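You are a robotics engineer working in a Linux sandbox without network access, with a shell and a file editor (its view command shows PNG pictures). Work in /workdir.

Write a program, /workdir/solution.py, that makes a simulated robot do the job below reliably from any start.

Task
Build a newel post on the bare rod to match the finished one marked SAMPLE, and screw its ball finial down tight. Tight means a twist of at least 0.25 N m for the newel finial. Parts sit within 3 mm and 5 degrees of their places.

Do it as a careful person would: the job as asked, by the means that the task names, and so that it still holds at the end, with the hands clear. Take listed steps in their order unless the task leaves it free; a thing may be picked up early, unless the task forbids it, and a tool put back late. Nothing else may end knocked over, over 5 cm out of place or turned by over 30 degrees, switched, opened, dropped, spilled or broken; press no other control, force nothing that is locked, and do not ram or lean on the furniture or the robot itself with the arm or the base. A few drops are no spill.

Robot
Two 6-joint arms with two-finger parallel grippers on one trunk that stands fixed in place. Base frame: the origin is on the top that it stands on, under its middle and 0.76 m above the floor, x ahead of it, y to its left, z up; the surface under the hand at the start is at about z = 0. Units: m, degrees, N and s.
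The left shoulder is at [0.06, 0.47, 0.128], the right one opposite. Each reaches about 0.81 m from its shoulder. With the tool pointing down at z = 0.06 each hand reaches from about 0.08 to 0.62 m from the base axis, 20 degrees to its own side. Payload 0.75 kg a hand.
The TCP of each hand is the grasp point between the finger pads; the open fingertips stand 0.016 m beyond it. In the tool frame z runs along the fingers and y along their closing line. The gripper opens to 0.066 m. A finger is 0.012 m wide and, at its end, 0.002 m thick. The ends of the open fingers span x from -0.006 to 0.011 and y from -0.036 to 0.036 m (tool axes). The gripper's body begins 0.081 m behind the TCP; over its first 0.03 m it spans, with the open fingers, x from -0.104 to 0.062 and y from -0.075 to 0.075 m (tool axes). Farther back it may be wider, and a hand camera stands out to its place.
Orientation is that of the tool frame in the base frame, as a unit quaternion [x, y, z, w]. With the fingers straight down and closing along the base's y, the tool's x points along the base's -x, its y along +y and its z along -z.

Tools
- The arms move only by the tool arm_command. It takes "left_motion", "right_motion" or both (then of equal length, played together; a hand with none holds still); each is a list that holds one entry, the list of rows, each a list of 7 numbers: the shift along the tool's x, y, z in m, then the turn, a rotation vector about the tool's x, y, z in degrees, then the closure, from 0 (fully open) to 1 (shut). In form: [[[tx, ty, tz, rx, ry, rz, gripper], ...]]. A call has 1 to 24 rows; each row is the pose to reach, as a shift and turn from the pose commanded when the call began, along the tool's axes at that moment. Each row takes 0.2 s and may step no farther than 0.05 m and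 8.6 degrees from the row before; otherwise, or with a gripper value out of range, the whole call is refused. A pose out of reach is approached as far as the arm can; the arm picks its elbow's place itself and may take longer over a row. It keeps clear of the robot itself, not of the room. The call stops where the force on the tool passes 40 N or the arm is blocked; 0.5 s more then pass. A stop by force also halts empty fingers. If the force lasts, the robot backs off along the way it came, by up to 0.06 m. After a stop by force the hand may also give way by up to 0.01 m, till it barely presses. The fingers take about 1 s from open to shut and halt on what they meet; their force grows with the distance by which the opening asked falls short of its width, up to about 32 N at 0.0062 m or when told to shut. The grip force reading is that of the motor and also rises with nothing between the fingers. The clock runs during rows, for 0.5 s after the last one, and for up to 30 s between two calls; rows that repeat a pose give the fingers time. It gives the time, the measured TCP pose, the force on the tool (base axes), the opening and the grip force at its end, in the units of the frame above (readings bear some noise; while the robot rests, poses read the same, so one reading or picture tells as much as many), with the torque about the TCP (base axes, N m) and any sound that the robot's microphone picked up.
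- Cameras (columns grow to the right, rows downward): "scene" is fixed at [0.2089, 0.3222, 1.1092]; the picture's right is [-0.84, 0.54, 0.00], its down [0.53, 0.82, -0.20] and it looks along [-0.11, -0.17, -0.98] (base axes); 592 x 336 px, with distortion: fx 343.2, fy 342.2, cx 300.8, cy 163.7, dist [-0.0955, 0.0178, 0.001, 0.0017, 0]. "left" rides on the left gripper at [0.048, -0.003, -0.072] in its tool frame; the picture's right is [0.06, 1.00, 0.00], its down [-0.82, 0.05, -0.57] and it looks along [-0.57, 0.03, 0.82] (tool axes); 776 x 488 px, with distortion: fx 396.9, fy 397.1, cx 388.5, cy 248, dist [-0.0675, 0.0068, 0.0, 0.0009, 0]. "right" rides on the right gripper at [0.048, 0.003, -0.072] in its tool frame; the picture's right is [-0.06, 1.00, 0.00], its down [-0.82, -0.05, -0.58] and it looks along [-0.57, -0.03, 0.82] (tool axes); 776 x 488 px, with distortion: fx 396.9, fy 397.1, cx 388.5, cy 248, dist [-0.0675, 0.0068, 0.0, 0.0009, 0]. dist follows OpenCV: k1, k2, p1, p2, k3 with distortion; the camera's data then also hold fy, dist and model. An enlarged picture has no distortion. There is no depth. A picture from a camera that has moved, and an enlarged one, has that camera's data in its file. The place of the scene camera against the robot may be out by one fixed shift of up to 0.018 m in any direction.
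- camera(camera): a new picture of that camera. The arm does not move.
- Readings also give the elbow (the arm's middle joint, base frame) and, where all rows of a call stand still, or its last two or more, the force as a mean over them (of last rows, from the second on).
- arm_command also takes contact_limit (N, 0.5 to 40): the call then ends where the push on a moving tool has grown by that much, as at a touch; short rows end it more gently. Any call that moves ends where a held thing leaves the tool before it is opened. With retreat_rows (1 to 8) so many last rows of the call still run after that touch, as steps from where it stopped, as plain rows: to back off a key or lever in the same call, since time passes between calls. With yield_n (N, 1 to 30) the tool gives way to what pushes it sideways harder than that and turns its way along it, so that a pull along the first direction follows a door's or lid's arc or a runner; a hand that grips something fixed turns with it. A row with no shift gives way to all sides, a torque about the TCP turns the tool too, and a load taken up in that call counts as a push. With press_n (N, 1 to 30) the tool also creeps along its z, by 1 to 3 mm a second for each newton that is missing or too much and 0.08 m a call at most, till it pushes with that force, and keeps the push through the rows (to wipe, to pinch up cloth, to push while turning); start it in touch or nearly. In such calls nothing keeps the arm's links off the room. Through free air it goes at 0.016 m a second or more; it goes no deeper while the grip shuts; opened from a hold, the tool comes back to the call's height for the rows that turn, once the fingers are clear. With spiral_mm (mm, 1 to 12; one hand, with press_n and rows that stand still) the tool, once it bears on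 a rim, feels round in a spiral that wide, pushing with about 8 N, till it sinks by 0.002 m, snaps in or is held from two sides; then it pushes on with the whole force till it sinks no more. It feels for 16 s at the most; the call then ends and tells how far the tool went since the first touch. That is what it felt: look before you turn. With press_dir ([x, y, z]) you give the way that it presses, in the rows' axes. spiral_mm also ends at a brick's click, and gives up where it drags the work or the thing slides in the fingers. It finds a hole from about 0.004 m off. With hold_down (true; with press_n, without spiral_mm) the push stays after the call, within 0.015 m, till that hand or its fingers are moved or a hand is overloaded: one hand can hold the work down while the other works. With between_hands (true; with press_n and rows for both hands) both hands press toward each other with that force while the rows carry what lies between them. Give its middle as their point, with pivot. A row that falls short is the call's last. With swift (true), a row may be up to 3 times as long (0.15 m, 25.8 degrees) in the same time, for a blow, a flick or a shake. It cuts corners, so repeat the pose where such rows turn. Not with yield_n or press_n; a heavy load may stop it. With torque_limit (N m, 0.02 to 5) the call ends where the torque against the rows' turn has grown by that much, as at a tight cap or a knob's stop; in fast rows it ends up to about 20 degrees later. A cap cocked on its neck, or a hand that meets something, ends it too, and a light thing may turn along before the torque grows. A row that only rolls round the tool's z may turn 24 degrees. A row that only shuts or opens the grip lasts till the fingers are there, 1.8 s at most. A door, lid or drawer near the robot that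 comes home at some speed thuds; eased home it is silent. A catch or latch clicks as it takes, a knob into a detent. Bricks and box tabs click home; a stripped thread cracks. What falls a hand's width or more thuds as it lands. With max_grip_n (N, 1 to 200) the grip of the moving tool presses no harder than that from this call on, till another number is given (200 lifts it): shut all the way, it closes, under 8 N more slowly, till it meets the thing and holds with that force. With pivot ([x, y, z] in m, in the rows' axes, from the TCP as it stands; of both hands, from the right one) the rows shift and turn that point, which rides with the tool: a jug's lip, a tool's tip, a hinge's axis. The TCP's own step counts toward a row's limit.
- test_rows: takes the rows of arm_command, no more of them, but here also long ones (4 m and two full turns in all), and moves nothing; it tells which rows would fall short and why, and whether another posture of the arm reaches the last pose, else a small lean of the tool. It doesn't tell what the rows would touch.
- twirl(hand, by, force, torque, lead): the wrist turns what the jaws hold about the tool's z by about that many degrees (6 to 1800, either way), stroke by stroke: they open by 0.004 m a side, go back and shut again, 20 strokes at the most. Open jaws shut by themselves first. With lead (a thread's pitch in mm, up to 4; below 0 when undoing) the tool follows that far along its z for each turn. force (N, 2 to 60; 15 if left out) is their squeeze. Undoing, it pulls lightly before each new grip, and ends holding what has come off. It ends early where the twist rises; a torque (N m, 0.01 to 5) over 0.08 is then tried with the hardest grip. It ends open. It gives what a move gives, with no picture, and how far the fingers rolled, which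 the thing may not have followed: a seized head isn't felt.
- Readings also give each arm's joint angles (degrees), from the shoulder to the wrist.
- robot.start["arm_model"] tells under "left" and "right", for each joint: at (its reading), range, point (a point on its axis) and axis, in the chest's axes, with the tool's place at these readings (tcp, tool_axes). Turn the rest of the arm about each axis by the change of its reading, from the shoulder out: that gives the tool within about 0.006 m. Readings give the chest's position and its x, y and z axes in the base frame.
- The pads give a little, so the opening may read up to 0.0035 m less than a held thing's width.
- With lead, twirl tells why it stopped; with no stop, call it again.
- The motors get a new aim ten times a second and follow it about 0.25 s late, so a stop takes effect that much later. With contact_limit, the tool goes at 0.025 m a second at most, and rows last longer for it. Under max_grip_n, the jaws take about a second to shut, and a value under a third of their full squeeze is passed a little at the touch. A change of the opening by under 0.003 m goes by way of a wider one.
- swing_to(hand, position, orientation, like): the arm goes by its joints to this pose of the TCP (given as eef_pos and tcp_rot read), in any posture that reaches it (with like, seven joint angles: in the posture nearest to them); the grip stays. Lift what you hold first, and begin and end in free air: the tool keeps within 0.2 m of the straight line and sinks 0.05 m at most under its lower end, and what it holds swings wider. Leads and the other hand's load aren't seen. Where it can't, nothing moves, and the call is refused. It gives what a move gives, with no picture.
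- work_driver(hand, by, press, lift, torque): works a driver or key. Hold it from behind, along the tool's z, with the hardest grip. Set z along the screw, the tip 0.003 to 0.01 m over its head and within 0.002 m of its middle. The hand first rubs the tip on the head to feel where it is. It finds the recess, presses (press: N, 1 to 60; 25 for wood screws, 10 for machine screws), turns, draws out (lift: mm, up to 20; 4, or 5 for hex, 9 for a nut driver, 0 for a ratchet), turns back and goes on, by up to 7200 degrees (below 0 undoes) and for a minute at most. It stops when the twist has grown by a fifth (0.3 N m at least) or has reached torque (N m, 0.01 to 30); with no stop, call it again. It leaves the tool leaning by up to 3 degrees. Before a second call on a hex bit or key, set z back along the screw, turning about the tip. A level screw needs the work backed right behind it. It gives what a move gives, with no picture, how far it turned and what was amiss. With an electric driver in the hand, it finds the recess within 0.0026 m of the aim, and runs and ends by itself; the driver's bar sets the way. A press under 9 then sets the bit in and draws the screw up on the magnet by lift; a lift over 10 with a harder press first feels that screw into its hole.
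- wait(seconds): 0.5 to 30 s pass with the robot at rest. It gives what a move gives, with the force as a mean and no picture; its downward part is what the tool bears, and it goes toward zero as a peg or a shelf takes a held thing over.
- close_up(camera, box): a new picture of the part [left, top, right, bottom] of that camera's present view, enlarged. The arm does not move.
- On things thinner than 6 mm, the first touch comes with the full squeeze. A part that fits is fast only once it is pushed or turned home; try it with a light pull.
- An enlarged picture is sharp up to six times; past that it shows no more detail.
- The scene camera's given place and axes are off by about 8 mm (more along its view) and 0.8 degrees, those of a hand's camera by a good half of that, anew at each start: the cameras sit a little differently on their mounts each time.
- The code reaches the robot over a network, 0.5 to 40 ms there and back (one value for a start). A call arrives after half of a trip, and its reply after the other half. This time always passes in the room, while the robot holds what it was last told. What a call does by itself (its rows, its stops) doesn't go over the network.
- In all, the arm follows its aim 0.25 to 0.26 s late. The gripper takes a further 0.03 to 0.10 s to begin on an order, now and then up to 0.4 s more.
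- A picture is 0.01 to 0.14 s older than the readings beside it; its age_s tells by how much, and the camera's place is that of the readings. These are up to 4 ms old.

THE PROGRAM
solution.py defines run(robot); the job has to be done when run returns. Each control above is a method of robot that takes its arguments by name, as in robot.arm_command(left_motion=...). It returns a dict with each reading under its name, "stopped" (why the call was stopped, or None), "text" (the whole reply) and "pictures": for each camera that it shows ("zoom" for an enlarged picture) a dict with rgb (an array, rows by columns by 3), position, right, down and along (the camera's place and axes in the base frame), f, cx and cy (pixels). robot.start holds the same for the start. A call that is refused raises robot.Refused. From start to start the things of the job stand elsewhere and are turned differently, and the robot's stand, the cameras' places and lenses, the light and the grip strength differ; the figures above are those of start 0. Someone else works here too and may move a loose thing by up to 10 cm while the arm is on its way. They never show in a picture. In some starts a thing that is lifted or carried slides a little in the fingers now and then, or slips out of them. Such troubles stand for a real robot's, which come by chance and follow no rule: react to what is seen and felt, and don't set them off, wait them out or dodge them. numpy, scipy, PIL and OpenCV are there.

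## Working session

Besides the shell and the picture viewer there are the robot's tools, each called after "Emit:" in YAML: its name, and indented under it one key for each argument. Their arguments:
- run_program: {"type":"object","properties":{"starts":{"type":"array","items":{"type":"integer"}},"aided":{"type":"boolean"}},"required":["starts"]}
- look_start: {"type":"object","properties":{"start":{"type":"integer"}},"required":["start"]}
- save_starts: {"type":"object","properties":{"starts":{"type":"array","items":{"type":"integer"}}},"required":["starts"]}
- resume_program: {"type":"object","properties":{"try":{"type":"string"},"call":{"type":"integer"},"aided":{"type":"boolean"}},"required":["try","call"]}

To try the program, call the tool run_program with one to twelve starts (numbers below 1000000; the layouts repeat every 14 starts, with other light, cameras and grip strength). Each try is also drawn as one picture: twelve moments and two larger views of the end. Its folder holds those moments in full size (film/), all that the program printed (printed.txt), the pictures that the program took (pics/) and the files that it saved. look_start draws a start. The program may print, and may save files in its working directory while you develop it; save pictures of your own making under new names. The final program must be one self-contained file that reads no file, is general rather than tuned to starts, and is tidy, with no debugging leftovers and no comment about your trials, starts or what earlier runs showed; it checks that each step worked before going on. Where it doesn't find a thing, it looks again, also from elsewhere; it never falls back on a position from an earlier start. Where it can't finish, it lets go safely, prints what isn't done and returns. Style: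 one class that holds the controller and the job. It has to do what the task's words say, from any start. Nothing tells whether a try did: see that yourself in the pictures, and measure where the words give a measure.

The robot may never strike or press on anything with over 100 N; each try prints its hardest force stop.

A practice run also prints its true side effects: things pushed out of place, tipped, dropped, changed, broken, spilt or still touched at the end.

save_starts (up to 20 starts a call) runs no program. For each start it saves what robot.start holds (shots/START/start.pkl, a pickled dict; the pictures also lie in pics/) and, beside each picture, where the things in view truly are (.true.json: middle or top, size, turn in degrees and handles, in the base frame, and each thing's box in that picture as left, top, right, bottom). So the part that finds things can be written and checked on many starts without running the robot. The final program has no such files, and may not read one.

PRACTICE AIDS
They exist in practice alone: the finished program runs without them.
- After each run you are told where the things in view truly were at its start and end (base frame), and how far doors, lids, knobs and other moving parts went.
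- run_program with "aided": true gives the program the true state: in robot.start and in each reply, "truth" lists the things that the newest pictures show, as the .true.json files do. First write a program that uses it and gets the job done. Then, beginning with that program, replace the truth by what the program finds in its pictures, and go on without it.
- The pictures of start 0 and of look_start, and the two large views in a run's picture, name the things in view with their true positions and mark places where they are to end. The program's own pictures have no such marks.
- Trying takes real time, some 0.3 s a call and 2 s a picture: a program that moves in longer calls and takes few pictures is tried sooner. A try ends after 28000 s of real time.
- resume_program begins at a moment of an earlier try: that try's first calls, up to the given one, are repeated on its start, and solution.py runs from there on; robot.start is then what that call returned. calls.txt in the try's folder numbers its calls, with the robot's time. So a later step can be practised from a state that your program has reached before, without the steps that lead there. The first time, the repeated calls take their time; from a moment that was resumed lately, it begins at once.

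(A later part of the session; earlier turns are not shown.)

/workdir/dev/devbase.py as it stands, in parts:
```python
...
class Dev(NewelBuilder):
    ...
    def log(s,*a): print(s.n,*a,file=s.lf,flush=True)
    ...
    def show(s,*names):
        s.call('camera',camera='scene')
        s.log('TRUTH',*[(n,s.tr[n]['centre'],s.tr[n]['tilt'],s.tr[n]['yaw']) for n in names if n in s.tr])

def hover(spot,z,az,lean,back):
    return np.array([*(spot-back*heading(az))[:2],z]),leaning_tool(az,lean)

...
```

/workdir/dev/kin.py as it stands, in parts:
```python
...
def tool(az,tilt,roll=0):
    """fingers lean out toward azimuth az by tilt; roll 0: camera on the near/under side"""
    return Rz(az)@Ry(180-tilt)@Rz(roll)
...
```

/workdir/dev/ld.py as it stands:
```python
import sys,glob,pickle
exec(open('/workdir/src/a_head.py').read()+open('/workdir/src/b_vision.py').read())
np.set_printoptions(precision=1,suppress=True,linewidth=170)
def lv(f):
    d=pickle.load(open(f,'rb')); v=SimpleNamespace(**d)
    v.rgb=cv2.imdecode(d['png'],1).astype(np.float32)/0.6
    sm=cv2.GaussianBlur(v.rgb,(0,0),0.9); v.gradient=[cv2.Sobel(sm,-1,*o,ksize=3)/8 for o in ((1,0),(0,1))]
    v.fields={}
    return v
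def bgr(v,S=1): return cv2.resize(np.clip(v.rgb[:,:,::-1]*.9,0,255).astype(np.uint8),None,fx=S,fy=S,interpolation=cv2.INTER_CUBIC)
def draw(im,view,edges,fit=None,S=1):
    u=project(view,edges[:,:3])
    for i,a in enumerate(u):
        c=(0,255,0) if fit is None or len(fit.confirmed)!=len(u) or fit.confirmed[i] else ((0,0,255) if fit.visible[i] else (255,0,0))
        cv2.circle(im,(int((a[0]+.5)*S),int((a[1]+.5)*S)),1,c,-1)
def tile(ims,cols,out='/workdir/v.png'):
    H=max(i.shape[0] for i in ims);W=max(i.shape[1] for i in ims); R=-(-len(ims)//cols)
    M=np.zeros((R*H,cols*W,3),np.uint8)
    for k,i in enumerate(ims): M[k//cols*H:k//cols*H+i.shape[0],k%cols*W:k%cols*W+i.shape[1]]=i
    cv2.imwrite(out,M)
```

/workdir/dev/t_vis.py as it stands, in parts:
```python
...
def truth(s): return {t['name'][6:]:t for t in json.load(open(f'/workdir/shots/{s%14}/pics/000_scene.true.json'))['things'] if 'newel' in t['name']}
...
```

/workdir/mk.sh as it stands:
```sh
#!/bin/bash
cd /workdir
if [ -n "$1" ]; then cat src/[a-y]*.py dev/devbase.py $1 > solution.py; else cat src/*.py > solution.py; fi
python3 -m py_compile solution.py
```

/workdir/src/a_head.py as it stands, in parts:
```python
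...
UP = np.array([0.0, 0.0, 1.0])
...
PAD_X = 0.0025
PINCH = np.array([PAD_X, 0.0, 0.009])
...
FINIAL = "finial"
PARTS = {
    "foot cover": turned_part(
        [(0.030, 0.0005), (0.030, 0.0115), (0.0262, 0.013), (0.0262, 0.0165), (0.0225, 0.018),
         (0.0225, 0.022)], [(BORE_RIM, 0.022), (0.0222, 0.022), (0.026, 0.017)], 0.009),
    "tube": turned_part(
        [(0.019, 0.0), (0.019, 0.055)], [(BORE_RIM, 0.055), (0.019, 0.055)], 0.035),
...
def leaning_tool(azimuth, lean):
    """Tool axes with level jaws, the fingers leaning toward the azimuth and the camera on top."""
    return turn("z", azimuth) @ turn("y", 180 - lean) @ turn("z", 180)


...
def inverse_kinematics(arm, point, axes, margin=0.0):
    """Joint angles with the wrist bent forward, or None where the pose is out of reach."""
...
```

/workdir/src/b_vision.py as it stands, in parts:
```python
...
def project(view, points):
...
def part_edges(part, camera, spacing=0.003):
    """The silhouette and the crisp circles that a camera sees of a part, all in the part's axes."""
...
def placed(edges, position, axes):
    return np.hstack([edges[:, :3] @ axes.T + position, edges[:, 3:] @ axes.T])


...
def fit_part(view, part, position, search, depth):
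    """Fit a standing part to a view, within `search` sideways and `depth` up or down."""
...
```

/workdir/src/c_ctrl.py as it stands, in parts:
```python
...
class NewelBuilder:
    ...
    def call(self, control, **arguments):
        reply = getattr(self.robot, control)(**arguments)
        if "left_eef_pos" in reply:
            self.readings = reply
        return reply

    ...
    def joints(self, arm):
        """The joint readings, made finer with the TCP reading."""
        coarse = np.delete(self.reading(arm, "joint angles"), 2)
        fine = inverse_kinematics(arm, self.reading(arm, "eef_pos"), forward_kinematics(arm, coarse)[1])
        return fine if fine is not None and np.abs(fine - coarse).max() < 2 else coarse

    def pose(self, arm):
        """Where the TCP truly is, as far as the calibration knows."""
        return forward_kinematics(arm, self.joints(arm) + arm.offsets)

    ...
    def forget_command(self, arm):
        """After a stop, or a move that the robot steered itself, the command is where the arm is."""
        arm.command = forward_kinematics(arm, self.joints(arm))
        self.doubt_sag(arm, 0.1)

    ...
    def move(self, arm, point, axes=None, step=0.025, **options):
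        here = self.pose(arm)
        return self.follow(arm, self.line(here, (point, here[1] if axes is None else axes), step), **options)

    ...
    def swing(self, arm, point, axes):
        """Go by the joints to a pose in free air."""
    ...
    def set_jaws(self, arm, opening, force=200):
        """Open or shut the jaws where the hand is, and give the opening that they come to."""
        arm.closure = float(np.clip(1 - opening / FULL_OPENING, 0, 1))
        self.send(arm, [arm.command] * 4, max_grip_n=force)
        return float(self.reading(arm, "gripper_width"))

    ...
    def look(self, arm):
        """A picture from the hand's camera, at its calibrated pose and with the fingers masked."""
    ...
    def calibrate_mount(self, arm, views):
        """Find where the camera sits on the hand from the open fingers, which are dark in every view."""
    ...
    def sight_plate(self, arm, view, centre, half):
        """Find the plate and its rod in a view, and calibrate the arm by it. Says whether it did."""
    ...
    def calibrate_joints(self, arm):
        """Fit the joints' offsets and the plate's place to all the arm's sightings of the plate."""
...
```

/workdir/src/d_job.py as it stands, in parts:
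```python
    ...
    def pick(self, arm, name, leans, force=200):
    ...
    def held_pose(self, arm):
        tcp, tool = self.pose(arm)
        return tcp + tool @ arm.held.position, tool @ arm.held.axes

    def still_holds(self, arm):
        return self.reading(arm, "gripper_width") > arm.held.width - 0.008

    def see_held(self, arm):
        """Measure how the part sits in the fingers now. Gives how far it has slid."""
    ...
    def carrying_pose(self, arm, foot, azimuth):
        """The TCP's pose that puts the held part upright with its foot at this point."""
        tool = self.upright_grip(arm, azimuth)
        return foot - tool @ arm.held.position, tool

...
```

```bash
cd /workdir && cat > dev/e11.py <<'E'
def calib(d,a,azs):
    V=[]
    for az,(lean,back,z) in zip(azs,((40,.04,.33),(45,.03,.29),(25,.03,.28))):
        d.show(); c=np.array([*d.tr['foot plate']['centre'][:2],0])
        d.swing(a,*hover(c,z,az,lean,back)); V.append(d.look(a))
        d.log('plate',d.sight_plate(a,V[-1],c,0.12),a.offsets,a.mount_twist,a.plate and (a.plate.position-c)*1000)
    d.calibrate_mount(a,V); d.calibrate_joints(a); d.sight_plate(a,d.look(a),c,0.03)
    return c
def run(robot):
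    d=Dev(robot); L,R=d.arms
    d.move(R,d.pose(R)[0]*[1,1,0]+.36*UP,step=.04); homeR=d.pose(R); homeL=d.pose(L)
    calib(d,R,(110,160,135)); d.swing(R,*homeR)
    c=calib(d,L,(-105,-150,-125)); tip=L.tip
    name=FINIAL; d.show(name)
    d.loose={n:np.array([*d.tr[n]['centre'][:2],d.tr[n]['foot_top_z'][0]]) for n in PARTS}
    T=leaning_tool(-125,25); d.plan_grip=lambda *a:T
    d.pick(L,name,None); foot=d.held_pose(L)[0]; az=-125
    d.move(L,*d.carrying_pose(L,np.array([*foot[:2],.265]),az),.02)
    d.move(L,*d.carrying_pose(L,tip+.028*UP,az),.02)
    if not d.still_holds(L): print('lost'); return
    d.log('slide',d.see_held(L)*1000,L.held.position*1000)
    for h,st in ((.015,.005),(.006,.003)):
        d.move(L,*d.carrying_pose(L,tip+h*UP,az),st)
    d.show(name,'foot plate')
    for h in (-.004,-.008):
        d.move(L,*d.carrying_pose(L,tip+h*UP,az),.002,free=False); d.log('depth',(d.held_pose(L)[0]-tip)*1000); d.show(name,'foot plate')
    d.set_jaws(L,.066); L.held=None; d.show(name,'foot plate'); d.log(d.tr[name])
    p,A=d.pose(L); d.move(L,p-.06*A[:,2],A,.01); d.show(FINIAL); d.look(L); d.swing(L,*homeL); d.show(name,'foot plate')
    if d.tr[name]['centre'][2]<.2: print('fell'); return
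    foot=R.tip-.003*UP; T=leaning_tool(-70,0)
    d.swing(R,foot+.075*UP,T)
    for h in (.03,0.015,0,0):
        d.move(R,foot+(.0358+h)*UP-T@[PAD_X,0,.006],T,.008)
        f=fit_part(d.look(R),PARTS[name],foot,.004,.002)
    d.log(d.joints(R))
    for k in range(4):
        r=d.call('twirl',hand='right',by=720,force=20,torque=.3,lead=1.5); d.log(r['text']); d.show(name,'foot plate')
        if r['stopped']: break
    d.forget_command(R); p,A=d.pose(R); d.move(R,p+.05*UP,A)
E
./mk.sh dev/e11.py; python3 - <<'E'
exec(open('/workdir/src/a_head.py').read())
arm=SimpleNamespace(sense=1,shoulder=np.array([.06,-.47,.128]))
for az in range(-180,180,30): print(az,inverse_kinematics(arm,np.array([.146,-.022,.31]),leaning_tool(az,0),3))
E
```

```text
-180 [7.91334482e+01 2.79503086e+01 3.31210448e+01 7.87330075e-15
 1.18928647e+02 7.91334482e+01]
-150 [7.91334482e+01 2.79503086e+01 3.31210448e+01 6.06278219e-15
 1.18928647e+02 4.91334482e+01]
-120 [7.91334482e+01 2.79503086e+01 3.31210448e+01 2.62774603e-15
 1.18928647e+02 1.91334482e+01]
-90 [ 7.91334482e+01  2.79503086e+01  3.31210448e+01 -1.51139256e-15
  1.18928647e+02 -1.08665518e+01]
-60 [ 7.91334482e+01  2.79503086e+01  3.31210448e+01 -5.24555473e-15
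  1.18928647e+02 -4.08665518e+01]
-30 [ 7.91334482e+01  2.79503086e+01  3.31210448e+01 -7.57417474e-15
  1.18928647e+02 -7.08665518e+01]
0 [ 7.91334482e+01  2.79503086e+01  3.31210448e+01 -7.87330075e-15
  1.18928647e+02 -1.00866552e+02]
30 [ 7.91334482e+01  2.79503086e+01  3.31210448e+01 -6.06278219e-15
  1.18928647e+02 -1.30866552e+02]
60 [ 7.91334482e+01  2.79503086e+01  3.31210448e+01 -2.62774603e-15
  1.18928647e+02 -1.60866552e+02]
90 [7.91334482e+01 2.79503086e+01 3.31210448e+01 1.51139256e-15
 1.18928647e+02 1.69133448e+02]
120 [7.91334482e+01 2.79503086e+01 3.31210448e+01 5.24555473e-15
 1.18928647e+02 1.39133448e+02]
150 [7.91334482e+01 2.79503086e+01 3.31210448e+01 7.57417474e-15
 1.18928647e+02 1.09133448e+02]
```

```bash
cd /workdir && sed -i 's/leaning_tool(-70,0)/leaning_tool(-110,0)/' dev/e11.py && ./mk.sh dev/e11.py
```

```text
(no output)
```

Emit:
run_program:
  starts: [1,2]
  aided: true

```text
start 1: the program crashed; ended at 83 s after 62 calls; force stops 0; side effects: none; picture: runs/017_start1/film.png
truly, at the start (base frame, m): newel foot plate middle [0.139, -0.016, 0.118], turned -84.0 degrees; newel foot cover middle [0.09, 0.125, 0.026], turned -90.0 degrees; newel tube middle [0.16, 0.285, 0.043], turned -90.0 degrees; newel collar middle [0.03, 0.285, 0.023], turned -90.0 degrees; newel urn middle [0.16, 0.2, 0.045], turned -90.0 degrees; newel bead middle [0.078, 0.22, 0.038], turned -90.0 degrees; newel neck ring middle [0.015, 0.165, 0.023], turned -90.0 degrees; newel finial middle [0.17, 0.115, 0.045], turned -90.0 degrees; gear wheel middle [0.512, -0.521, 0.04], turned -90.0 degrees; cement flake middle [0.394, -0.38, 0.002], turned 29.0 degrees; cement flake middle [0.458, -0.39, 0.002], turned 71.0 degrees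; cement flake middle [0.448, -0.354, 0.002], turned 48.0 degrees; cement flake middle [0.487, -0.335, 0.002], turned 35.0 degrees; wire end middle [0.461, -0.314, 0.001], turned -47.0 degrees; cement flake middle [0.426, -0.3, 0.002], turned 13.0 degrees; rusty plate middle [0.296, -0.332, 0.002], turned -90.0 degrees
truly, at the end (base frame, m): newel foot plate middle [0.138, -0.014, 0.118], turned -86.0 degrees; newel foot cover middle [0.09, 0.125, 0.026], turned -90.0 degrees; newel tube middle [0.16, 0.285, 0.043], turned -90.0 degrees; newel collar middle [0.03, 0.285, 0.023], turned -90.0 degrees; newel urn middle [0.16, 0.2, 0.045], turned -90.0 degrees; newel bead middle [0.078, 0.22, 0.038], turned -90.0 degrees; newel neck ring middle [0.015, 0.165, 0.023], turned -90.0 degrees; newel finial middle [0.138, -0.014, 0.263], turned 122.0 degrees; clamp nut middle [0.34, 0.317, 0.03], turned -6.0 degrees; gate clamp middle [0.374, 0.335, 0.026], turned -6.0 degrees; stone chip middle [0.304, 0.342, 0.004], turned -27.0 degrees; stone chip middle [0.291, 0.323, 0.006], turned -1.0 degrees; sheet offcut middle [0.252, 0.302, 0.001], turned -90.0 degrees; glass clip middle [0.381, 0.454, 0.01], turned -35.0 degrees; stone chip middle [0.29, 0.278, 0.005], turned -32.0 degrees; clamp nut middle [0.383, 0.306, 0.016], turned 176.0 degrees
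Traceback (most recent call last):
  File "solution.py", line 942, in run
    d.forget_command(R); p,A=d.pose(R); d.move(R,p+.05*UP,A)
                                        ~~~~~~^^^^^^^^^^^^^^
  File "solution.py", line 633, in move
    return self.follow(arm, self.line(here, (point, here[1] if axes is None else axes), step), **options)
           ~~~~~~~~~~~^^^^^^^^^^^^^^^^^^^^^^^^^^^^^^^^^^^^^^^^^^^^^^^^^^^^^^^^^^^^^^^^^^^^^^^^^^^^^^^^^^^
  File "solution.py", line 615, in follow
    q, command = self.aim(arm, q, point, axes)
                 ~~~~~~~~^^^^^^^^^^^^^^^^^^^^^
  File "solution.py", line 563, in aim
    raise JobError(f"the {arm.hand} arm can't reach {np.round(point, 3)}")
<run_path>.JobError: the right arm can't reach [ 0.2 -0.   0.3]

start 2: the program crashed; ended at 82 s after 62 calls; force stops 0; side effects: none; picture: runs/017_start2/film.png
truly, at the start (base frame, m): newel foot plate middle [0.133, -0.022, 0.118], turned -90.0 degrees; newel foot cover middle [0.081, 0.135, 0.026], turned -88.0 degrees; newel tube middle [0.147, 0.296, 0.043], turned -88.0 degrees; newel collar middle [0.017, 0.293, 0.023], turned -88.0 degrees; newel urn middle [0.149, 0.211, 0.045], turned -88.0 degrees; newel bead middle [0.067, 0.229, 0.038], turned -88.0 degrees; newel neck ring middle [0.005, 0.173, 0.023], turned -88.0 degrees; newel finial middle [0.161, 0.127, 0.045], turned -88.0 degrees; gear wheel middle [0.512, -0.521, 0.04], turned -90.0 degrees; cement flake middle [0.394, -0.38, 0.002], turned 29.0 degrees; cement flake middle [0.458, -0.39, 0.002], turned 71.0 degrees; cement flake middle [0.448, -0.354, 0.002], turned 48.0 degrees; cement flake middle [0.482, -0.376, 0.002], turned -57.0 degrees; cement flake middle [0.487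, -0.335, 0.002], turned 35.0 degrees; wire end middle [0.461, -0.314, 0.001], turned -47.0 degrees; cement flake middle [0.426, -0.3, 0.002], turned 13.0 degrees
truly, at the end (base frame, m): 
Traceback (most recent call last):
  File "solution.py", line 942, in run
    d.forget_command(R); p,A=d.pose(R); d.move(R,p+.05*UP,A)
                                        ~~~~~~^^^^^^^^^^^^^^
  File "solution.py", line 633, in move
    return self.follow(arm, self.line(here, (point, here[1] if axes is None else axes), step), **options)
           ~~~~~~~~~~~^^^^^^^^^^^^^^^^^^^^^^^^^^^^^^^^^^^^^^^^^^^^^^^^^^^^^^^^^^^^^^^^^^^^^^^^^^^^^^^^^^^
  File "solution.py", line 615, in follow
    q, command = self.aim(arm, q, point, axes)
                 ~~~~~~~~^^^^^^^^^^^^^^^^^^^^^
  File "solution.py", line 563, in aim
    raise JobError(f"the {arm.hand} arm can't reach {np.round(point, 3)}")
<run_path>.JobError: the right arm can't reach [ 0.1 -0.   0.3]
```

```bash
cd /workdir && tail -n 62 runs/017_start1/dev.log | cut -c1-420; echo; tail -n 50 runs/017_start2/dev.log | grep -v "^left_\|^right_\|^chest" | cut -c1-300
```

```text
26 fit [174.6 119.   21.3] 0.76
27 arm_command l t 25.6 p [177.8 124.2 102.3] az -125 lean 24.8 F [0.9, -2.1, 5.2] w 62.0 0.1  
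28 fit [174.7 119.   15.4] 0.60
29 arm_command l t 27.2 p [179.  123.9  77.4] az -125 lean 24.9 F [0.8, -1.3, 5.0] w 62.0 0.1  
30 fit [174.9 119.1  16.3] 0.54
31 arm_command l t 28.8 p [178.9 124.   59.5] az -125 lean 25.0 F [1.5, -1.6, 3.7] w 62.0 0.0  
32 fit [174.2 119.2  18.3] 0.86
33 arm_command l t 30.7 p [178.4 124.7  56.8] az -125 lean 25.1 F [1.2, -0.4, 5.9] w 46.1 32.1 {'max_grip_n': 200} 
34 fit [175.  119.2  16.7] 0.67
35 arm_command l t 34.1 p [179.  125.3 304.4] az -125 lean 25.1 F [-6.5, 8.8, -9.6] w 46.1 33.1  
36 arm_command l t 36.1 p [147.6  -7.3 303.3] az -125 lean 24.9 F [-5.2, 16.6, -12.0] w 45.2 30.1  
37 slide 0.9949346484512992 [-10.4  -0.3  38.6]
38 arm_command l t 37.4 p [148.8  -9.  288.1] az -125 lean 24.5 F [5.6, -20.0, 9.2] w 45.2 30.5  
39 arm_command l t 38.3 p [148.8  -7.3 282.3] az -125 lean 24.9 F [5.8, -18.9, 8.6] w 45.2 31.0  
40 TRUTH ('finial', [0.139, -0.017, 0.27], 0, -99.0) ('foot plate', [0.139, -0.016, 0.118], 0, -84.0)
41 arm_command l t 39.9 p [149.3  -6.5 276.5] az -125 lean 25.4 F [7.2, -19.1, 9.1] w 45.2 30.5  
41 depth [ 0.4 -0.1 -0.3]
42 TRUTH ('finial', [0.139, -0.016, 0.264], 0, -98.0) ('foot plate', [0.139, -0.016, 0.118], 0, -84.0)
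43 arm_command l t 41.3 p [149.3  -6.5 276.2] az -125 lean 25.7 F [3.0, 0.8, 13.6] w 45.2 29.9  
43 depth [ 0.3 -0.3 -0.5]
44 TRUTH ('finial', [0.139, -0.016, 0.264], 0, -98.0) ('foot plate', [0.139, -0.016, 0.118], 0, -84.0)
45 arm_command l t 43.1 p [148.6  -7.6 269. ] az -125 lean 25.0 F [1.8, -0.3, 5.0] w 66.2 0.0 {'max_grip_n': 200} 
46 TRUTH ('finial', [0.139, -0.016, 0.264], 0, -98.0) ('foot plate', [0.139, -0.016, 0.118], 0, -84.0)
46 {'name': 'newel finial', 'centre': [0.139, -0.016, 0.264], 'size': [0.047, 0.046, 0.059], 'yaw': -98.0, 'tilt': 0, 'foot_top_z': [0.234, 0.293]}
47 arm_command l t 45.1 p [162.4  12.9 325.2] az -125 lean 25.3 F [-6.0, 15.0, -11.6] w 66.2 0.0  
48 TRUTH ('finial', [0.139, -0.016, 0.264], 0, -98.0)
50 swing_to l t 47.5 p [260.  404.6 301.2] az -180 lean 0.9 F [7.9, -3.6, 5.9] w 66.2 0.1  
51 TRUTH ('finial', [0.139, -0.016, 0.264], 0, -98.0) ('foot plate', [0.139, -0.016, 0.118], 0, -84.0)
52 swing_to r t 49.8 p [155.3 -18.  305.4] az -110 lean 0.7 F [-4.9, -22.3, -15.2] w 66.1 0.1  
53 arm_command r t 50.5 p [156.3 -17.4 304.6] az -110 lean 0.5 F [4.6, 16.5, 8.7] w 66.1 0.1  
54 fit [154.2 -19.5 236.5] 0.93
55 arm_command r t 51.7 p [156.1 -17.2 290.3] az -110 lean 0.3 F [5.2, 23.7, 13.8] w 66.1 0.0  
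56 fit [154.6 -18.9 234.8] 0.62
57 arm_command r t 53.0 p [156.7 -18.9 276.3] az -110 lean 0.2 F [5.1, 22.6, 11.8] w 66.1 0.1  
58 fit [154.1 -19.5 235.9] 0.86
59 arm_command r t 53.9 p [156.1 -18.4 276.6] az -110 lean 0.2 F [-4.0, -20.0, -14.4] w 66.1 0.0  
60 fit [154.  -19.7 235.6] 0.85
60 [ 78.   24.5  46.2   4.2 111.5   7.8]
61 twirl r t 83.3 p [153.9 -19.2 315.5] az 141 lean 0.1 F [-3.1, -13.5, -10.9] w 66.1 0.0 {'by': 720, 'force': 20, 'torque': 0.3, 'lead': 1.5} stopped: the force on the tool changed by as much as was asked; the commanded pose is now the measured one | fingers rolled: 140.0 | strokes: 2
61 t: 83.3
left_eef_pos: [0.2556, 0.398, 0.3008]
left_tcp_rot: [0.021, 0.999, -0.024, 0.003]
left_contact_force: [-1.8, 0.0, -2.6]
left_moment: [0.02, -0.18, 0.04]
left_gripper_width: 0.0662
left_finger_force: 0.0
left_joint angles: [17.7, -27.3, 0.0, 102.2, 2.7, 104.1, 15.9]
left_elbow: [-0.0221, 0.4951, 0.4205]
right_eef_pos: [0.1409, -0.0241, 0.3151]
right_tcp_rot: [0.315, 0.948, -0.023, -0.026]
right_contact_force: [-3.1, -13.5, -10.9]
right_moment: [0.34, -0.06, 0.0]
right_gripper_width: 0.0661
right_finger_force: 0.0
right_joint angles: [78.3, 32.3, 0.0, 24.4, 4.1, 125.5, 117.3]
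right_elbow: [0.1031, -0.2638, 0.351]
chest position: [0.0001, -0.0001, 0.128]
chest axes: [[1.0, 0.0, 0.0], [0.0, 1.0, 0.0], [0.0, 0.0, 1.0]]
stopped: the force on the tool changed by as much as was asked; the commanded pose is now the measured one
fingers rolled: 140.0
strokes: 2
62 TRUTH ('finial', [0.139, -0.016, 0.264], 0, -98.0) ('foot plate', [0.139, -0.016, 0.118], 0, -84.0)

38 arm_command l t 37.1 p [139.6 -17.6 289.2] az -125 lean 24.9 F [6.5, -19.7, 9.5] w 46.2 28.1  
39 arm_command l t 38.0 p [138.7 -16.6 284.8] az -125 lean 25.5 F [5.3, -20.8, 8.0] w 46.2 28.0  
40 TRUTH ('finial', [0.132, -0.023, 0.272], 1, -89.0) ('foot plate', [0.133, -0.022, 0.118], 0, -90.0)
41 arm_command l t 39.7 p [139.7 -15.2 277. ] az -125 lean 25.5 F [6.8, -18.6, 11.0] w 46.2 28.1  
41 depth [ 0.3 -0.2 -1. ]
42 TRUTH ('finial', [0.133, -0.022, 0.264], 0, -89.0) ('foot plate', [0.134, -0.022, 0.118], 0, -90.0)
43 arm_command l t 41.0 p [139.7 -15.1 276.9] az -124 lean 25.8 F [6.1, -16.8, 11.9] w 46.2 27.9  
43 depth [ 0.2 -0.3 -1.1]
44 TRUTH ('finial', [0.133, -0.022, 0.264], 0, -88.0) ('foot plate', [0.134, -0.022, 0.118], 0, -90.0)
45 arm_command l t 42.6 p [139.8 -15.  276.8] az -125 lean 25.7 F [3.3, -9.5, 5.0] w 65.7 0.0 {'max_grip_n': 200} 
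46 TRUTH ('finial', [0.134, -0.022, 0.264], 0, -88.0) ('foot plate', [0.134, -0.022, 0.118], 0, -90.0)
46 {'name': 'newel finial', 'centre': [0.134, -0.022, 0.264], 'size': [0.047, 0.046, 0.059], 'yaw': -88.0, 'tilt': 0, 'foot_top_z': [0.234, 0.293]}
47 arm_command l t 44.5 p [154.1   5.1 332.5] az -125 lean 25.9 F [-7.4, 16.1, -13.9] w 65.7 0.1  
48 TRUTH ('finial', [0.134, -0.022, 0.264], 0, -88.0)
50 swing_to l t 46.8 p [306.5 413.8 283.6] az -180 lean 0.8 F [9.6, -2.3, 5.5] w 65.7 0.0  
51 TRUTH ('finial', [0.134, -0.022, 0.264], 0, -88.0) ('foot plate', [0.134, -0.022, 0.118], 0, -90.0)
52 swing_to r t 49.1 p [124.7 -19.  304.6] az -110 lean 1.0 F [-2.9, -20.5, -12.0] w 66.2 0.0  
53 arm_command r t 49.9 p [124.3 -13.6 306.8] az -110 lean 0.4 F [-3.7, -21.9, -14.7] w 66.2 0.0  
54 fit [125.2 -16.4 235.1] 0.45
55 arm_command r t 51.0 p [124.6 -16.8 290.7] az -110 lean 0.0 F [2.3, 23.3, 13.0] w 66.2 0.1  
56 fit [125.1 -16.6 235. ] 0.46
57 arm_command r t 52.2 p [124.9 -16.  275. ] az -110 lean 0.2 F [2.9, 22.2, 11.6] w 66.2 0.0  
58 fit [124.3 -13.3 232.5] 0.31
59 arm_command r t 53.1 p [124.6 -17.4 277.2] az -110 lean 0.1 F [-1.9, -19.8, -12.1] w 66.2 0.2  
60 fit [124.3 -17.8 236. ] 0.62
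60 [ 81.9  23.2  48.   -3.6 108.7  12.5]
61 twirl r t 82.0 p [126.3 -18.5 322.4] az 87 lean 0.8 F [-2.0, -13.4, -12.0] w 65.7 0.1 {'by': 720, 'force': 20, 'torque': 0.3, 'lead': 1.5} stopped: the force on the tool changed by as much as was asked; the commanded pose is now the measured one | fingers rolled: 140.0 | strokes: 2
61 t: 82.0
stopped: the force on the tool changed by as much as was asked; the commanded pose is now the measured one
fingers rolled: 140.0
strokes: 2
62 TRUTH ('finial', [0.134, -0.022, 0.264], 0, -88.0) ('foot plate', [0.134, -0.022, 0.118], 0, -90.0)
```

View /workdir/runs/017_start1/film.png

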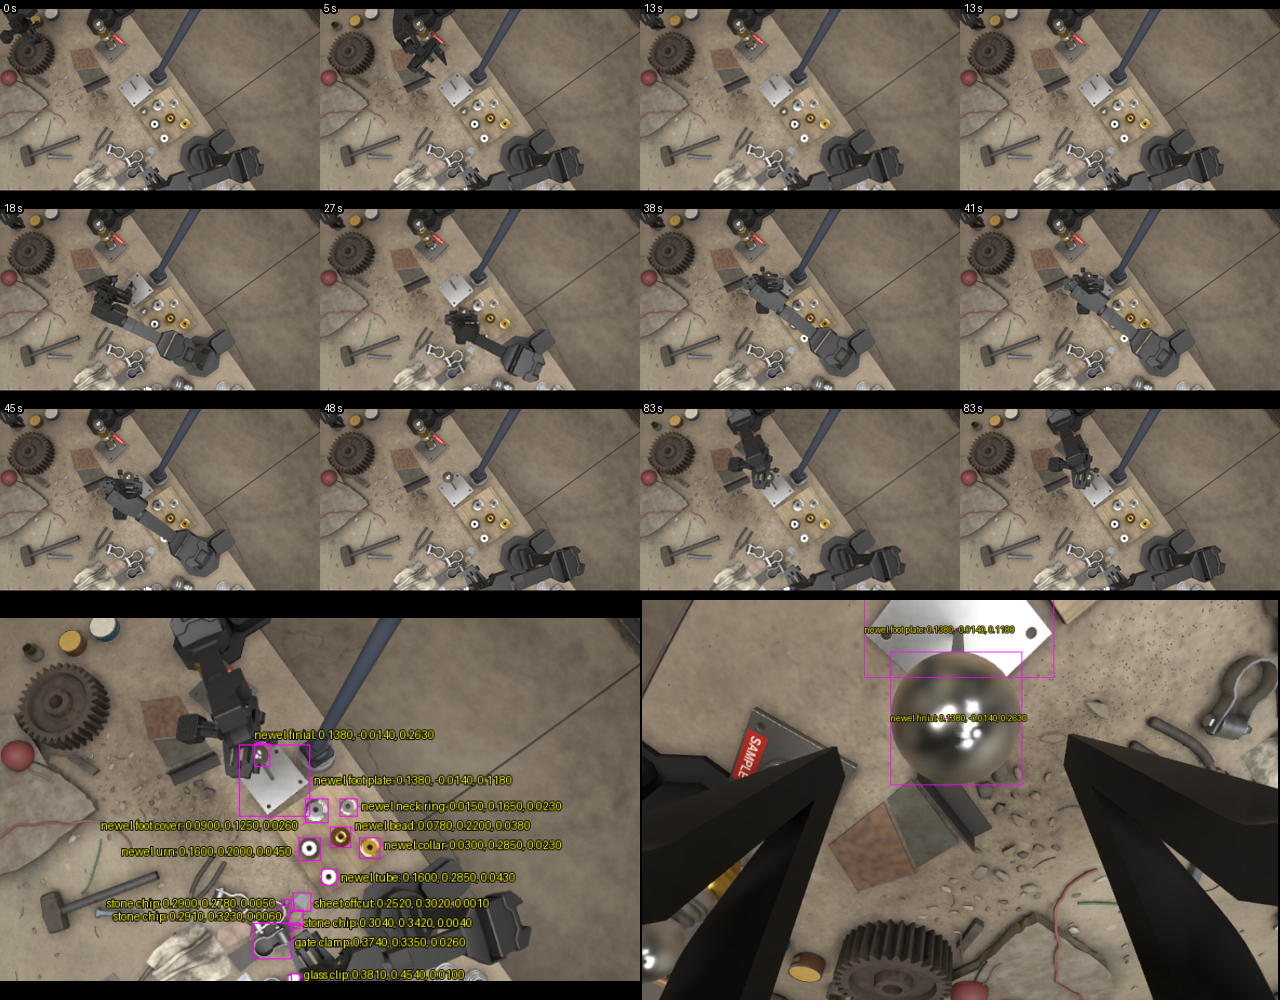

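```bash
cd /workdir
ls runs/015_start1/ runs/017_start2; cat > /tmp/a.py <<'E'
exec(open('/workdir/dev/ld.py').read())
fs=[f for f in sorted(glob.glob('/workdir/runs/015_start1/view_*')) if '059' in f or '062' in f]+sorted(glob.glob('/workdir/runs/017_start2/view_*'))[-4::2]+[f for f in sorted(glob.glob('/workdir/runs/017_start1/view_*')) if '028' in f or '030' in f]
tile([bgr(lv(f)) for f in fs],2)
E
python3 /tmp/a.py
```

```text
runs/015_start1/:
calls.txt
dev.log
film
film.png
joints.log
pics
printed.txt
solution.py
view_003_run.pkl
view_005_run.pkl
view_007_run.pkl
view_010_run.pkl
view_013_pick.pkl
view_015_pick.pkl
view_017_pick.pkl
view_019_pick.pkl
view_021_pick.pkl
view_024_see_held.pkl
view_036_see_held.pkl
view_048_run.pkl
view_051_pick.pkl
view_053_pick.pkl
view_055_pick.pkl
view_057_pick.pkl
view_059_pick.pkl
view_062_see_held.pkl

runs/017_start2:
calls.txt
dev.log
film
film.png
joints.log
pics
printed.txt
solution.py
view_004_calib.pkl
view_007_calib.pkl
view_010_calib.pkl
view_011_calib.pkl
view_015_calib.pkl
view_018_calib.pkl
view_021_calib.pkl
view_022_calib.pkl
view_026_pick.pkl
view_028_pick.pkl
view_030_pick.pkl
view_032_pick.pkl
view_034_pick.pkl
view_037_see_held.pkl
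view_049_run.pkl
view_054_run.pkl
view_056_run.pkl
view_058_run.pkl
view_060_run.pkl
```

View /workdir/v.png

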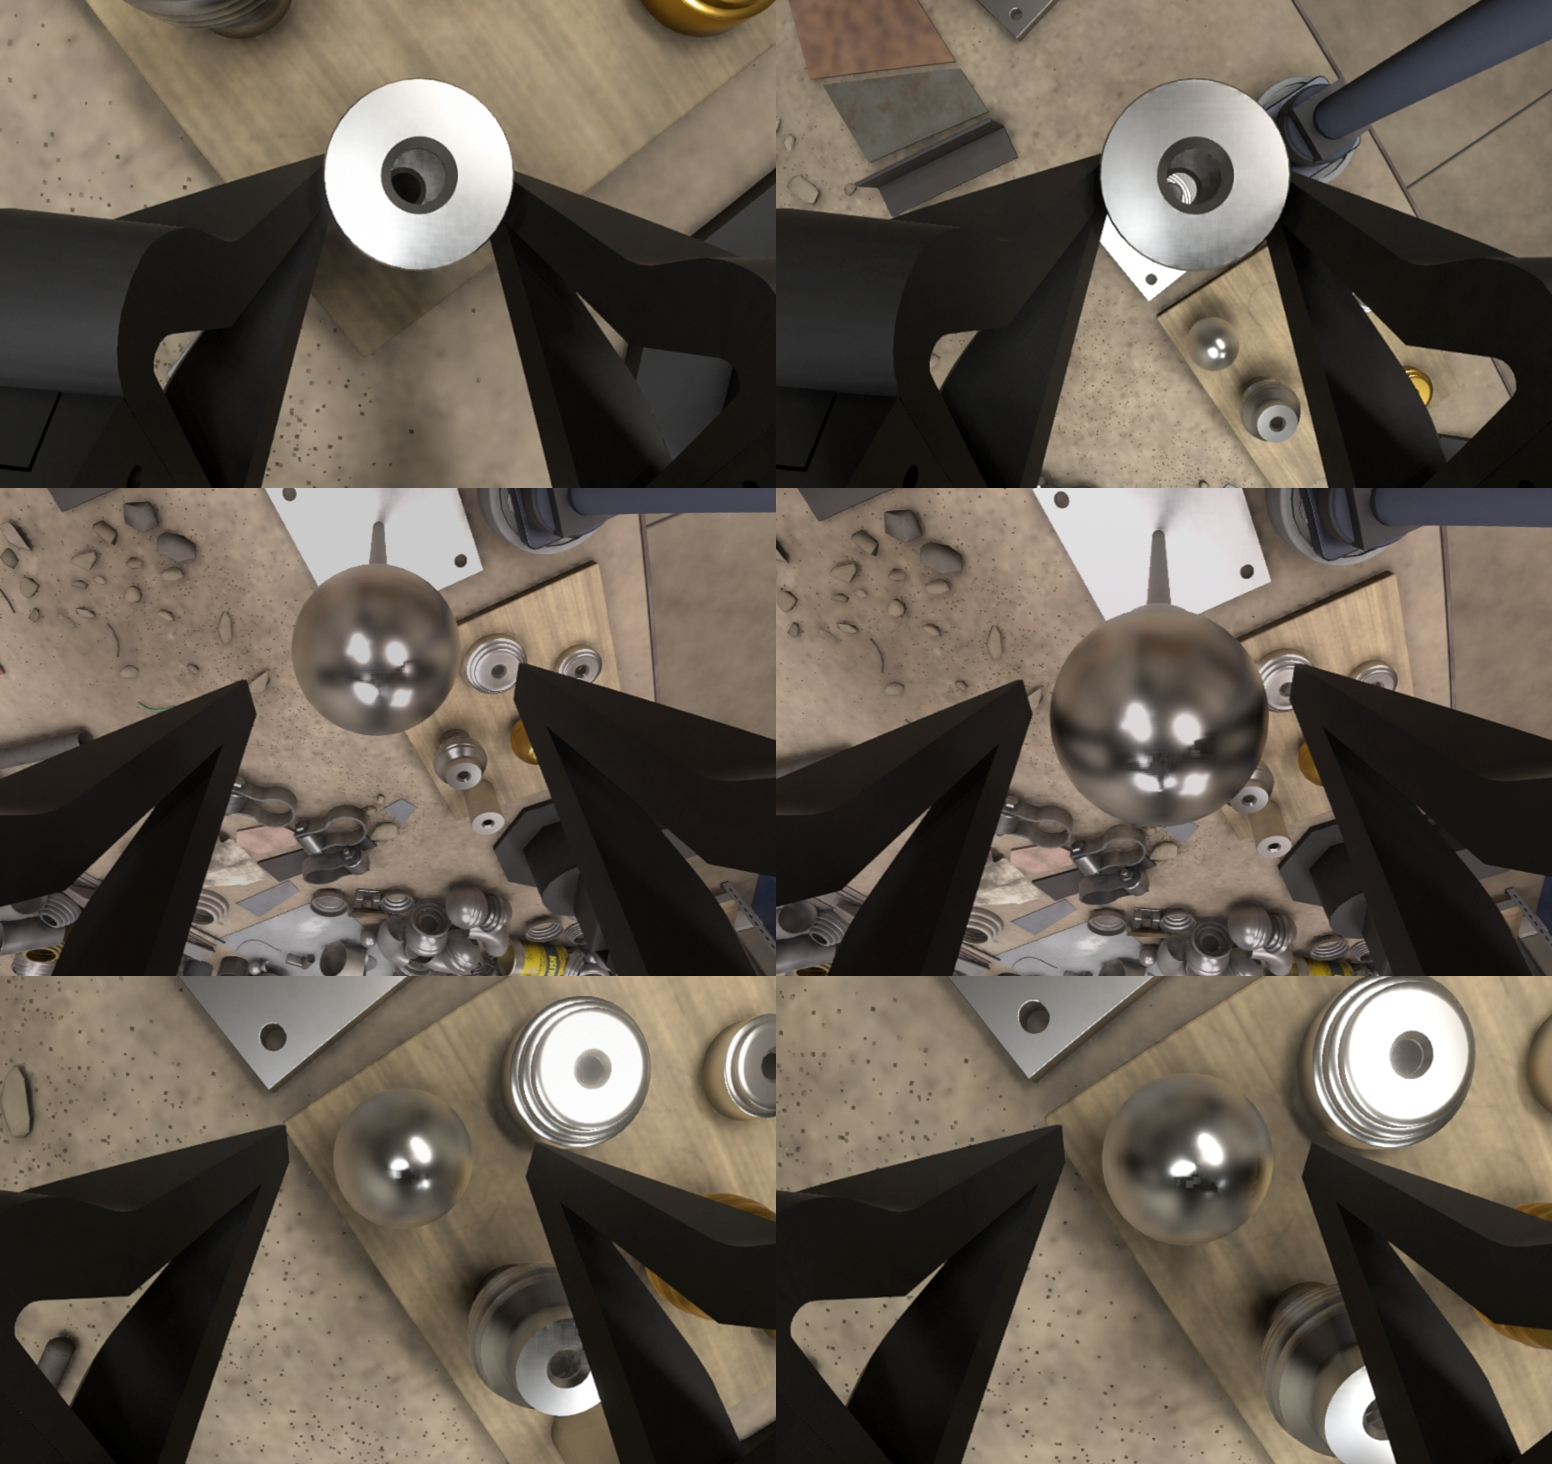

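```bash
cd /workdir && cat > /tmp/a.py <<'E'
exec(open('/workdir/dev/ld.py').read())
ims=[]
P=PARTS[FINIAL]
for f,p in (('017_start2/view_054_run',[125.2,-16.4,235.1]),('017_start2/view_058_run',[124.3,-17.8,236]),('017_start2/view_060_run',[124.3,-17.8,236]),('017_start1/view_028_pick',[174.7,119,15.4]),('017_start1/view_030_pick',[174.7,119,15.4]),('017_start1/view_056_run',[154,-19.5,235.6])):
    v=lv('/workdir/runs/'+f+'.pkl'); p=np.array(p)/1000
    for dep in (.002,.008):
        fit=fit_part(v,P,p,.004,dep); print(f,dep,fit.position*1000,'%.2f'%fit.support)
    im=bgr(v,2); draw(im,v,placed(part_edges(P,v.position-fit.position),fit.position,np.eye(3)),fit,2)
    c=(project(v,fit.position+.036*UP)*2).astype(int); ims.append(im[max(c[1]-270,0):c[1]+270,c[0]-270:c[0]+270])
tile(ims,3)
E
python3 /tmp/a.py
```

```text
017_start2/view_054_run 0.002 [125.  -16.9 235.8] 0.45
017_start2/view_054_run 0.008 [123.9 -18.7 238.5] 0.95
017_start2/view_058_run 0.002 [124.3 -18.  235.9] 0.62
017_start2/view_058_run 0.008 [123.5 -18.5 237.5] 0.79
017_start2/view_060_run 0.002 [124.3 -17.8 236.1] 0.57
017_start2/view_060_run 0.008 [123.4 -18.4 237.7] 0.88
017_start1/view_028_pick 0.002 [174.8 119.   15.2] 0.60
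017_start1/view_028_pick 0.008 [175.  119.1  14.5] 0.58
017_start1/view_030_pick 0.002 [175.1 118.9  14.3] 0.53
017_start1/view_030_pick 0.008 [175.1 118.9  14.3] 0.53
017_start1/view_056_run 0.002 [153.9 -19.4 236. ] 0.87
017_start1/view_056_run 0.008 [153.9 -19.4 236. ] 0.87
```

View /workdir/v.png

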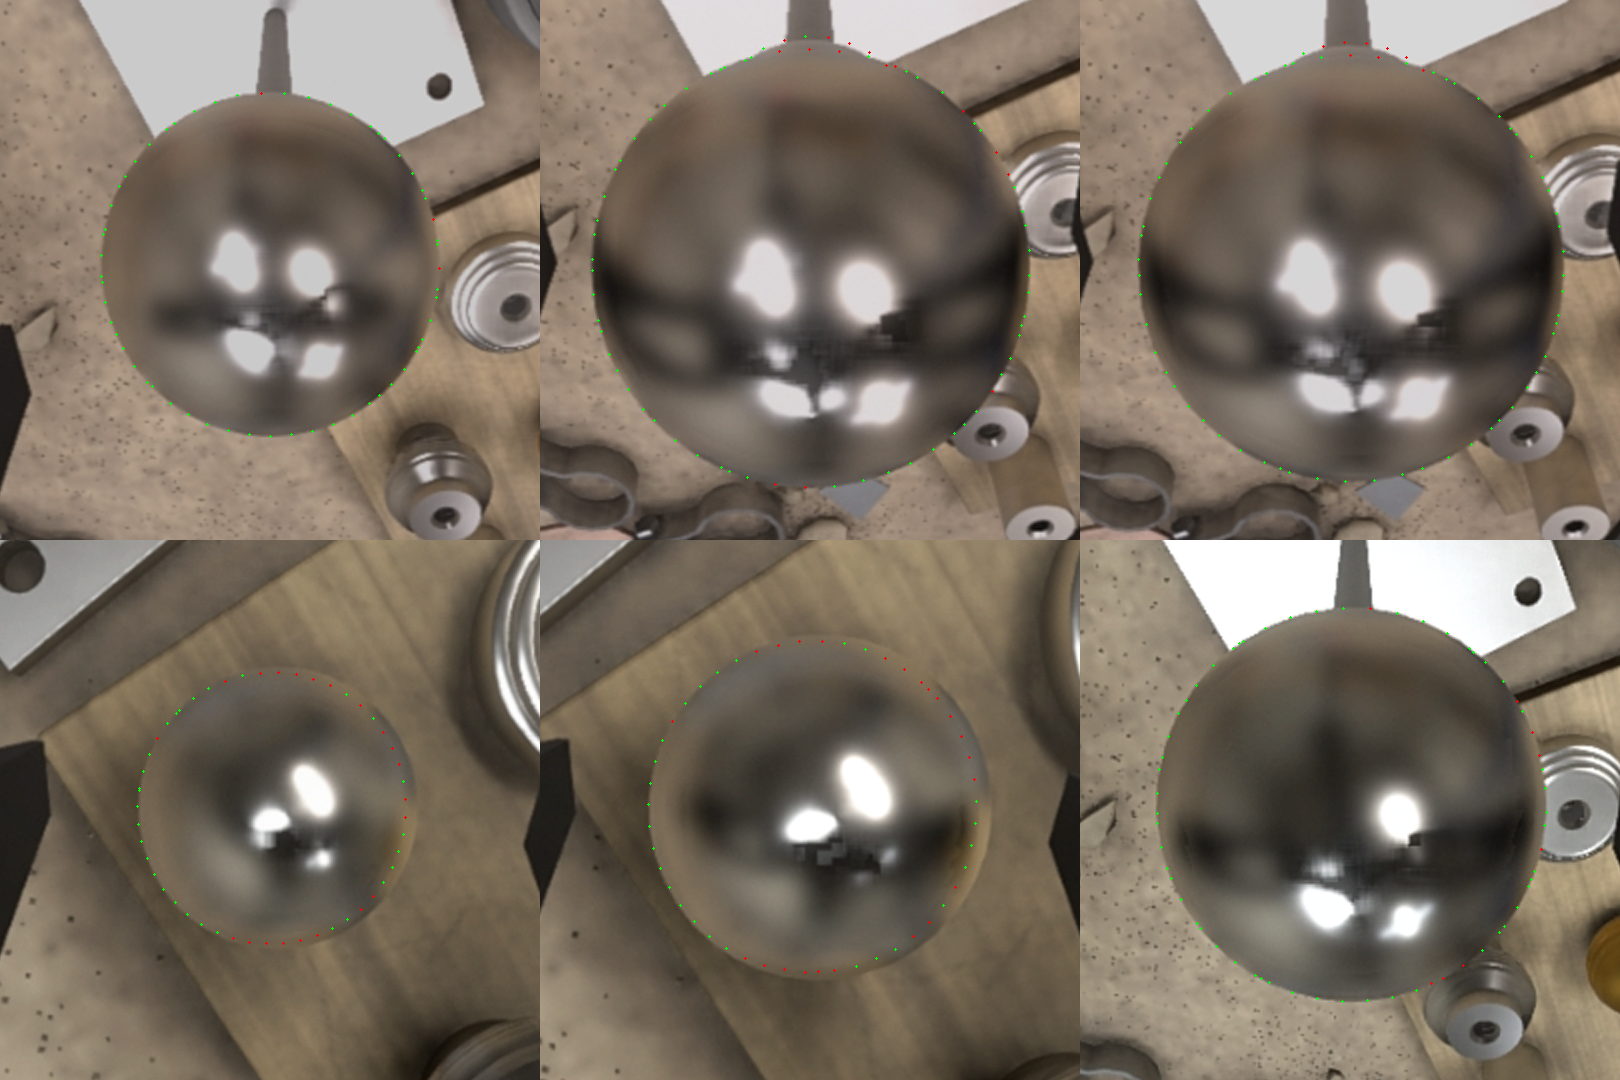

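```bash
cd /workdir && cat > dev/t_pick.py <<'E'
exec(open('/workdir/dev/ld.py').read())
import re,os,collections
from multiprocessing import Pool
cv2.setNumThreads(1)
def cases(pat):
    for log in sorted(glob.glob('/workdir/runs/%s/dev.log'%pat)):
        D=os.path.dirname(log)
        for l in open(log):
            m=re.match(r'(\d+) fit \[(.*)\]',l)
            if m:
                f=glob.glob(D+'/view_%03d_*'%int(m[1]))
                if f: yield f[0],np.array(m[2].split(),float)/1000
def one(c):
    f,p=c; v=lv(f); rng=np.random.default_rng(1)
    name=min((n for n in PARTS if n in v.truth),key=lambda n:np.linalg.norm(np.array(v.truth[n]['centre'][:2])-p[:2]))
    z=v.truth[name]['foot_top_z'][0]; R=[]
    for k in range(3):
        g=np.array([*p[:2],z])+rng.uniform(-1,1,3)*[.003,.003,.003]
        fit=fit_part(v,PARTS[name],g,.006,.008); R.append([*fit.position*1000,fit.support])
    R=np.array(R); return f,name,np.ptp(R[:,:3],axis=0).max(),R[:,3].min(),np.median(R[:,2])-z*1000,v.position[2]-z
if __name__=='__main__':
    C=[c for pat in sys.argv[1:] for c in cases(pat)]
    res=Pool(8).map(one,C); G=collections.defaultdict(list)
    for r in res: G[r[1]].append(r[2:])
    for n,g in G.items():
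        g=np.array(g); print('%-11s n %d spread>1: %d  sup mean %.2f min %.2f  dz %.1f sd %.1f'%(n,len(g),(g[:,0]>1).sum(),g[:,1].mean(),g[:,1].min(),g[:,2].mean(),g[:,2].std()))
    print([(r[0][14:],r[1],round(r[2],1),round(r[3],2)) for r in res if r[2]>1.5 or r[3]<.6][:12])
E
nproc; time python3 dev/t_pick.py '01[3457]*'
```

```text
2
foot cover  n 5 spread>1: 2  sup mean 0.70 min 0.58  dz -1.3 sd 5.0
tube        n 5 spread>1: 0  sup mean 0.95 min 0.83  dz -0.2 sd 0.9
finial      n 18 spread>1: 5  sup mean 0.74 min 0.42  dz 2.4 sd 2.9
[('015_start1/view_017_pick.pkl', 'foot cover', np.float64(4.6), np.float64(0.68)), ('015_start1/view_021_pick.pkl', 'foot cover', np.float64(7.1), np.float64(0.58)), ('017_start1/view_026_pick.pkl', 'finial', np.float64(4.4), np.float64(0.42)), ('017_start1/view_028_pick.pkl', 'finial', np.float64(6.4), np.float64(0.48)), ('017_start1/view_034_pick.pkl', 'finial', np.float64(0.2), np.float64(0.54)), ('017_start2/view_026_pick.pkl', 'finial', np.float64(16.2), np.float64(0.5)), ('017_start2/view_028_pick.pkl', 'finial', np.float64(5.2), np.float64(0.47)), ('017_start2/view_030_pick.pkl', 'finial', np.float64(4.2), np.float64(0.47))]
real	0m5.739s
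user	0m9.239s
sys	0m1.004s
```

```bash
cd /workdir && cat > dev/t_pick.py <<'E'
exec(open('/workdir/dev/ld.py').read())
import re,os,collections
from multiprocessing import Pool
cv2.setNumThreads(1)
def one(f):
    v=lv(f); rng=np.random.default_rng(1); p=v.tool[0]+v.tool[1]@PINCH
    name=min((n for n in PARTS if n in v.truth and v.truth[n]['centre'][2]<.07),key=lambda n:np.linalg.norm(np.array(v.truth[n]['centre'][:2])-p[:2]))
    z=v.truth[name]['foot_top_z'][0]; R=[]
    p=fit_part(v,PARTS[name],np.array([*p[:2],z]),.02,.006).position
    for k in range(3):
        g=np.array([*p[:2],z])+rng.uniform(-1,1,3)*[.003,.003,.003]
        fit=fit_part(v,PARTS[name],g,.006,.008); R.append([*fit.position*1000,fit.support])
    R=np.array(R); return f,name,np.ptp(R[:,:3],axis=0).max(),R[:,3].min(),np.median(R[:,2])-z*1000,v.position[2]-z
if __name__=='__main__':
    C=[f for pat in sys.argv[1:] for f in sorted(glob.glob('/workdir/runs/%s/view_*_pick.pkl'%pat))]
    res=Pool(2).map(one,C); G=collections.defaultdict(list)
    for r in res: G[r[1]].append(r[2:])
    for n,g in G.items():
        g=np.array(g); print('%-11s n %d spread>1: %d  sup mean %.2f min %.2f  dz %.1f sd %.1f'%(n,len(g),(g[:,0]>1).sum(),g[:,1].mean(),g[:,1].min(),g[:,2].mean(),g[:,2].std()))
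    print(*['%s %s %.1f %.2f;'%(r[0][14:-9],r[1],r[2],r[3]) for r in res if r[2]>1.5 or r[3]<.6][:14])
E
time python3 dev/t_pick.py '01[3457]*'
```

```text
foot cover  n 25 spread>1: 11  sup mean 0.67 min 0.45  dz -3.6 sd 4.9
tube        n 20 spread>1: 0  sup mean 0.80 min 0.57  dz -2.9 sd 2.2
collar      n 15 spread>1: 7  sup mean 0.79 min 0.48  dz -4.8 sd 3.9
urn         n 15 spread>1: 1  sup mean 0.75 min 0.60  dz -1.1 sd 0.9
bead        n 15 spread>1: 3  sup mean 0.81 min 0.63  dz 0.9 sd 1.3
neck ring   n 15 spread>1: 3  sup mean 0.76 min 0.51  dz -3.0 sd 3.4
finial      n 25 spread>1: 11  sup mean 0.71 min 0.38  dz 1.0 sd 3.5
013_start0/view_019 foot cover 1.2 0.58; 013_start0/view_079 collar 1.7 0.86; 013_start0/view_081 collar 3.3 0.77; 013_start0/view_119 urn 0.0 0.60; 013_start0/view_147 bead 6.5 0.63; 013_start1/view_011 foot cover 4.9 0.80; 013_start1/view_017 foot cover 0.3 0.52; 013_start1/view_019 foot cover 0.3 0.45; 013_start1/view_051 tube 0.0 0.57; 013_start1/view_079 collar 8.6 0.79; 013_start1/view_081 collar 17.2 0.48; 013_start1/view_113 urn 2.4 0.68; 013_start1/view_119 urn 0.0 0.60; 013_start1/view_149 bead 4.0 0.73;
real	0m31.795s
user	0m54.416s
sys	0m3.357s
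```

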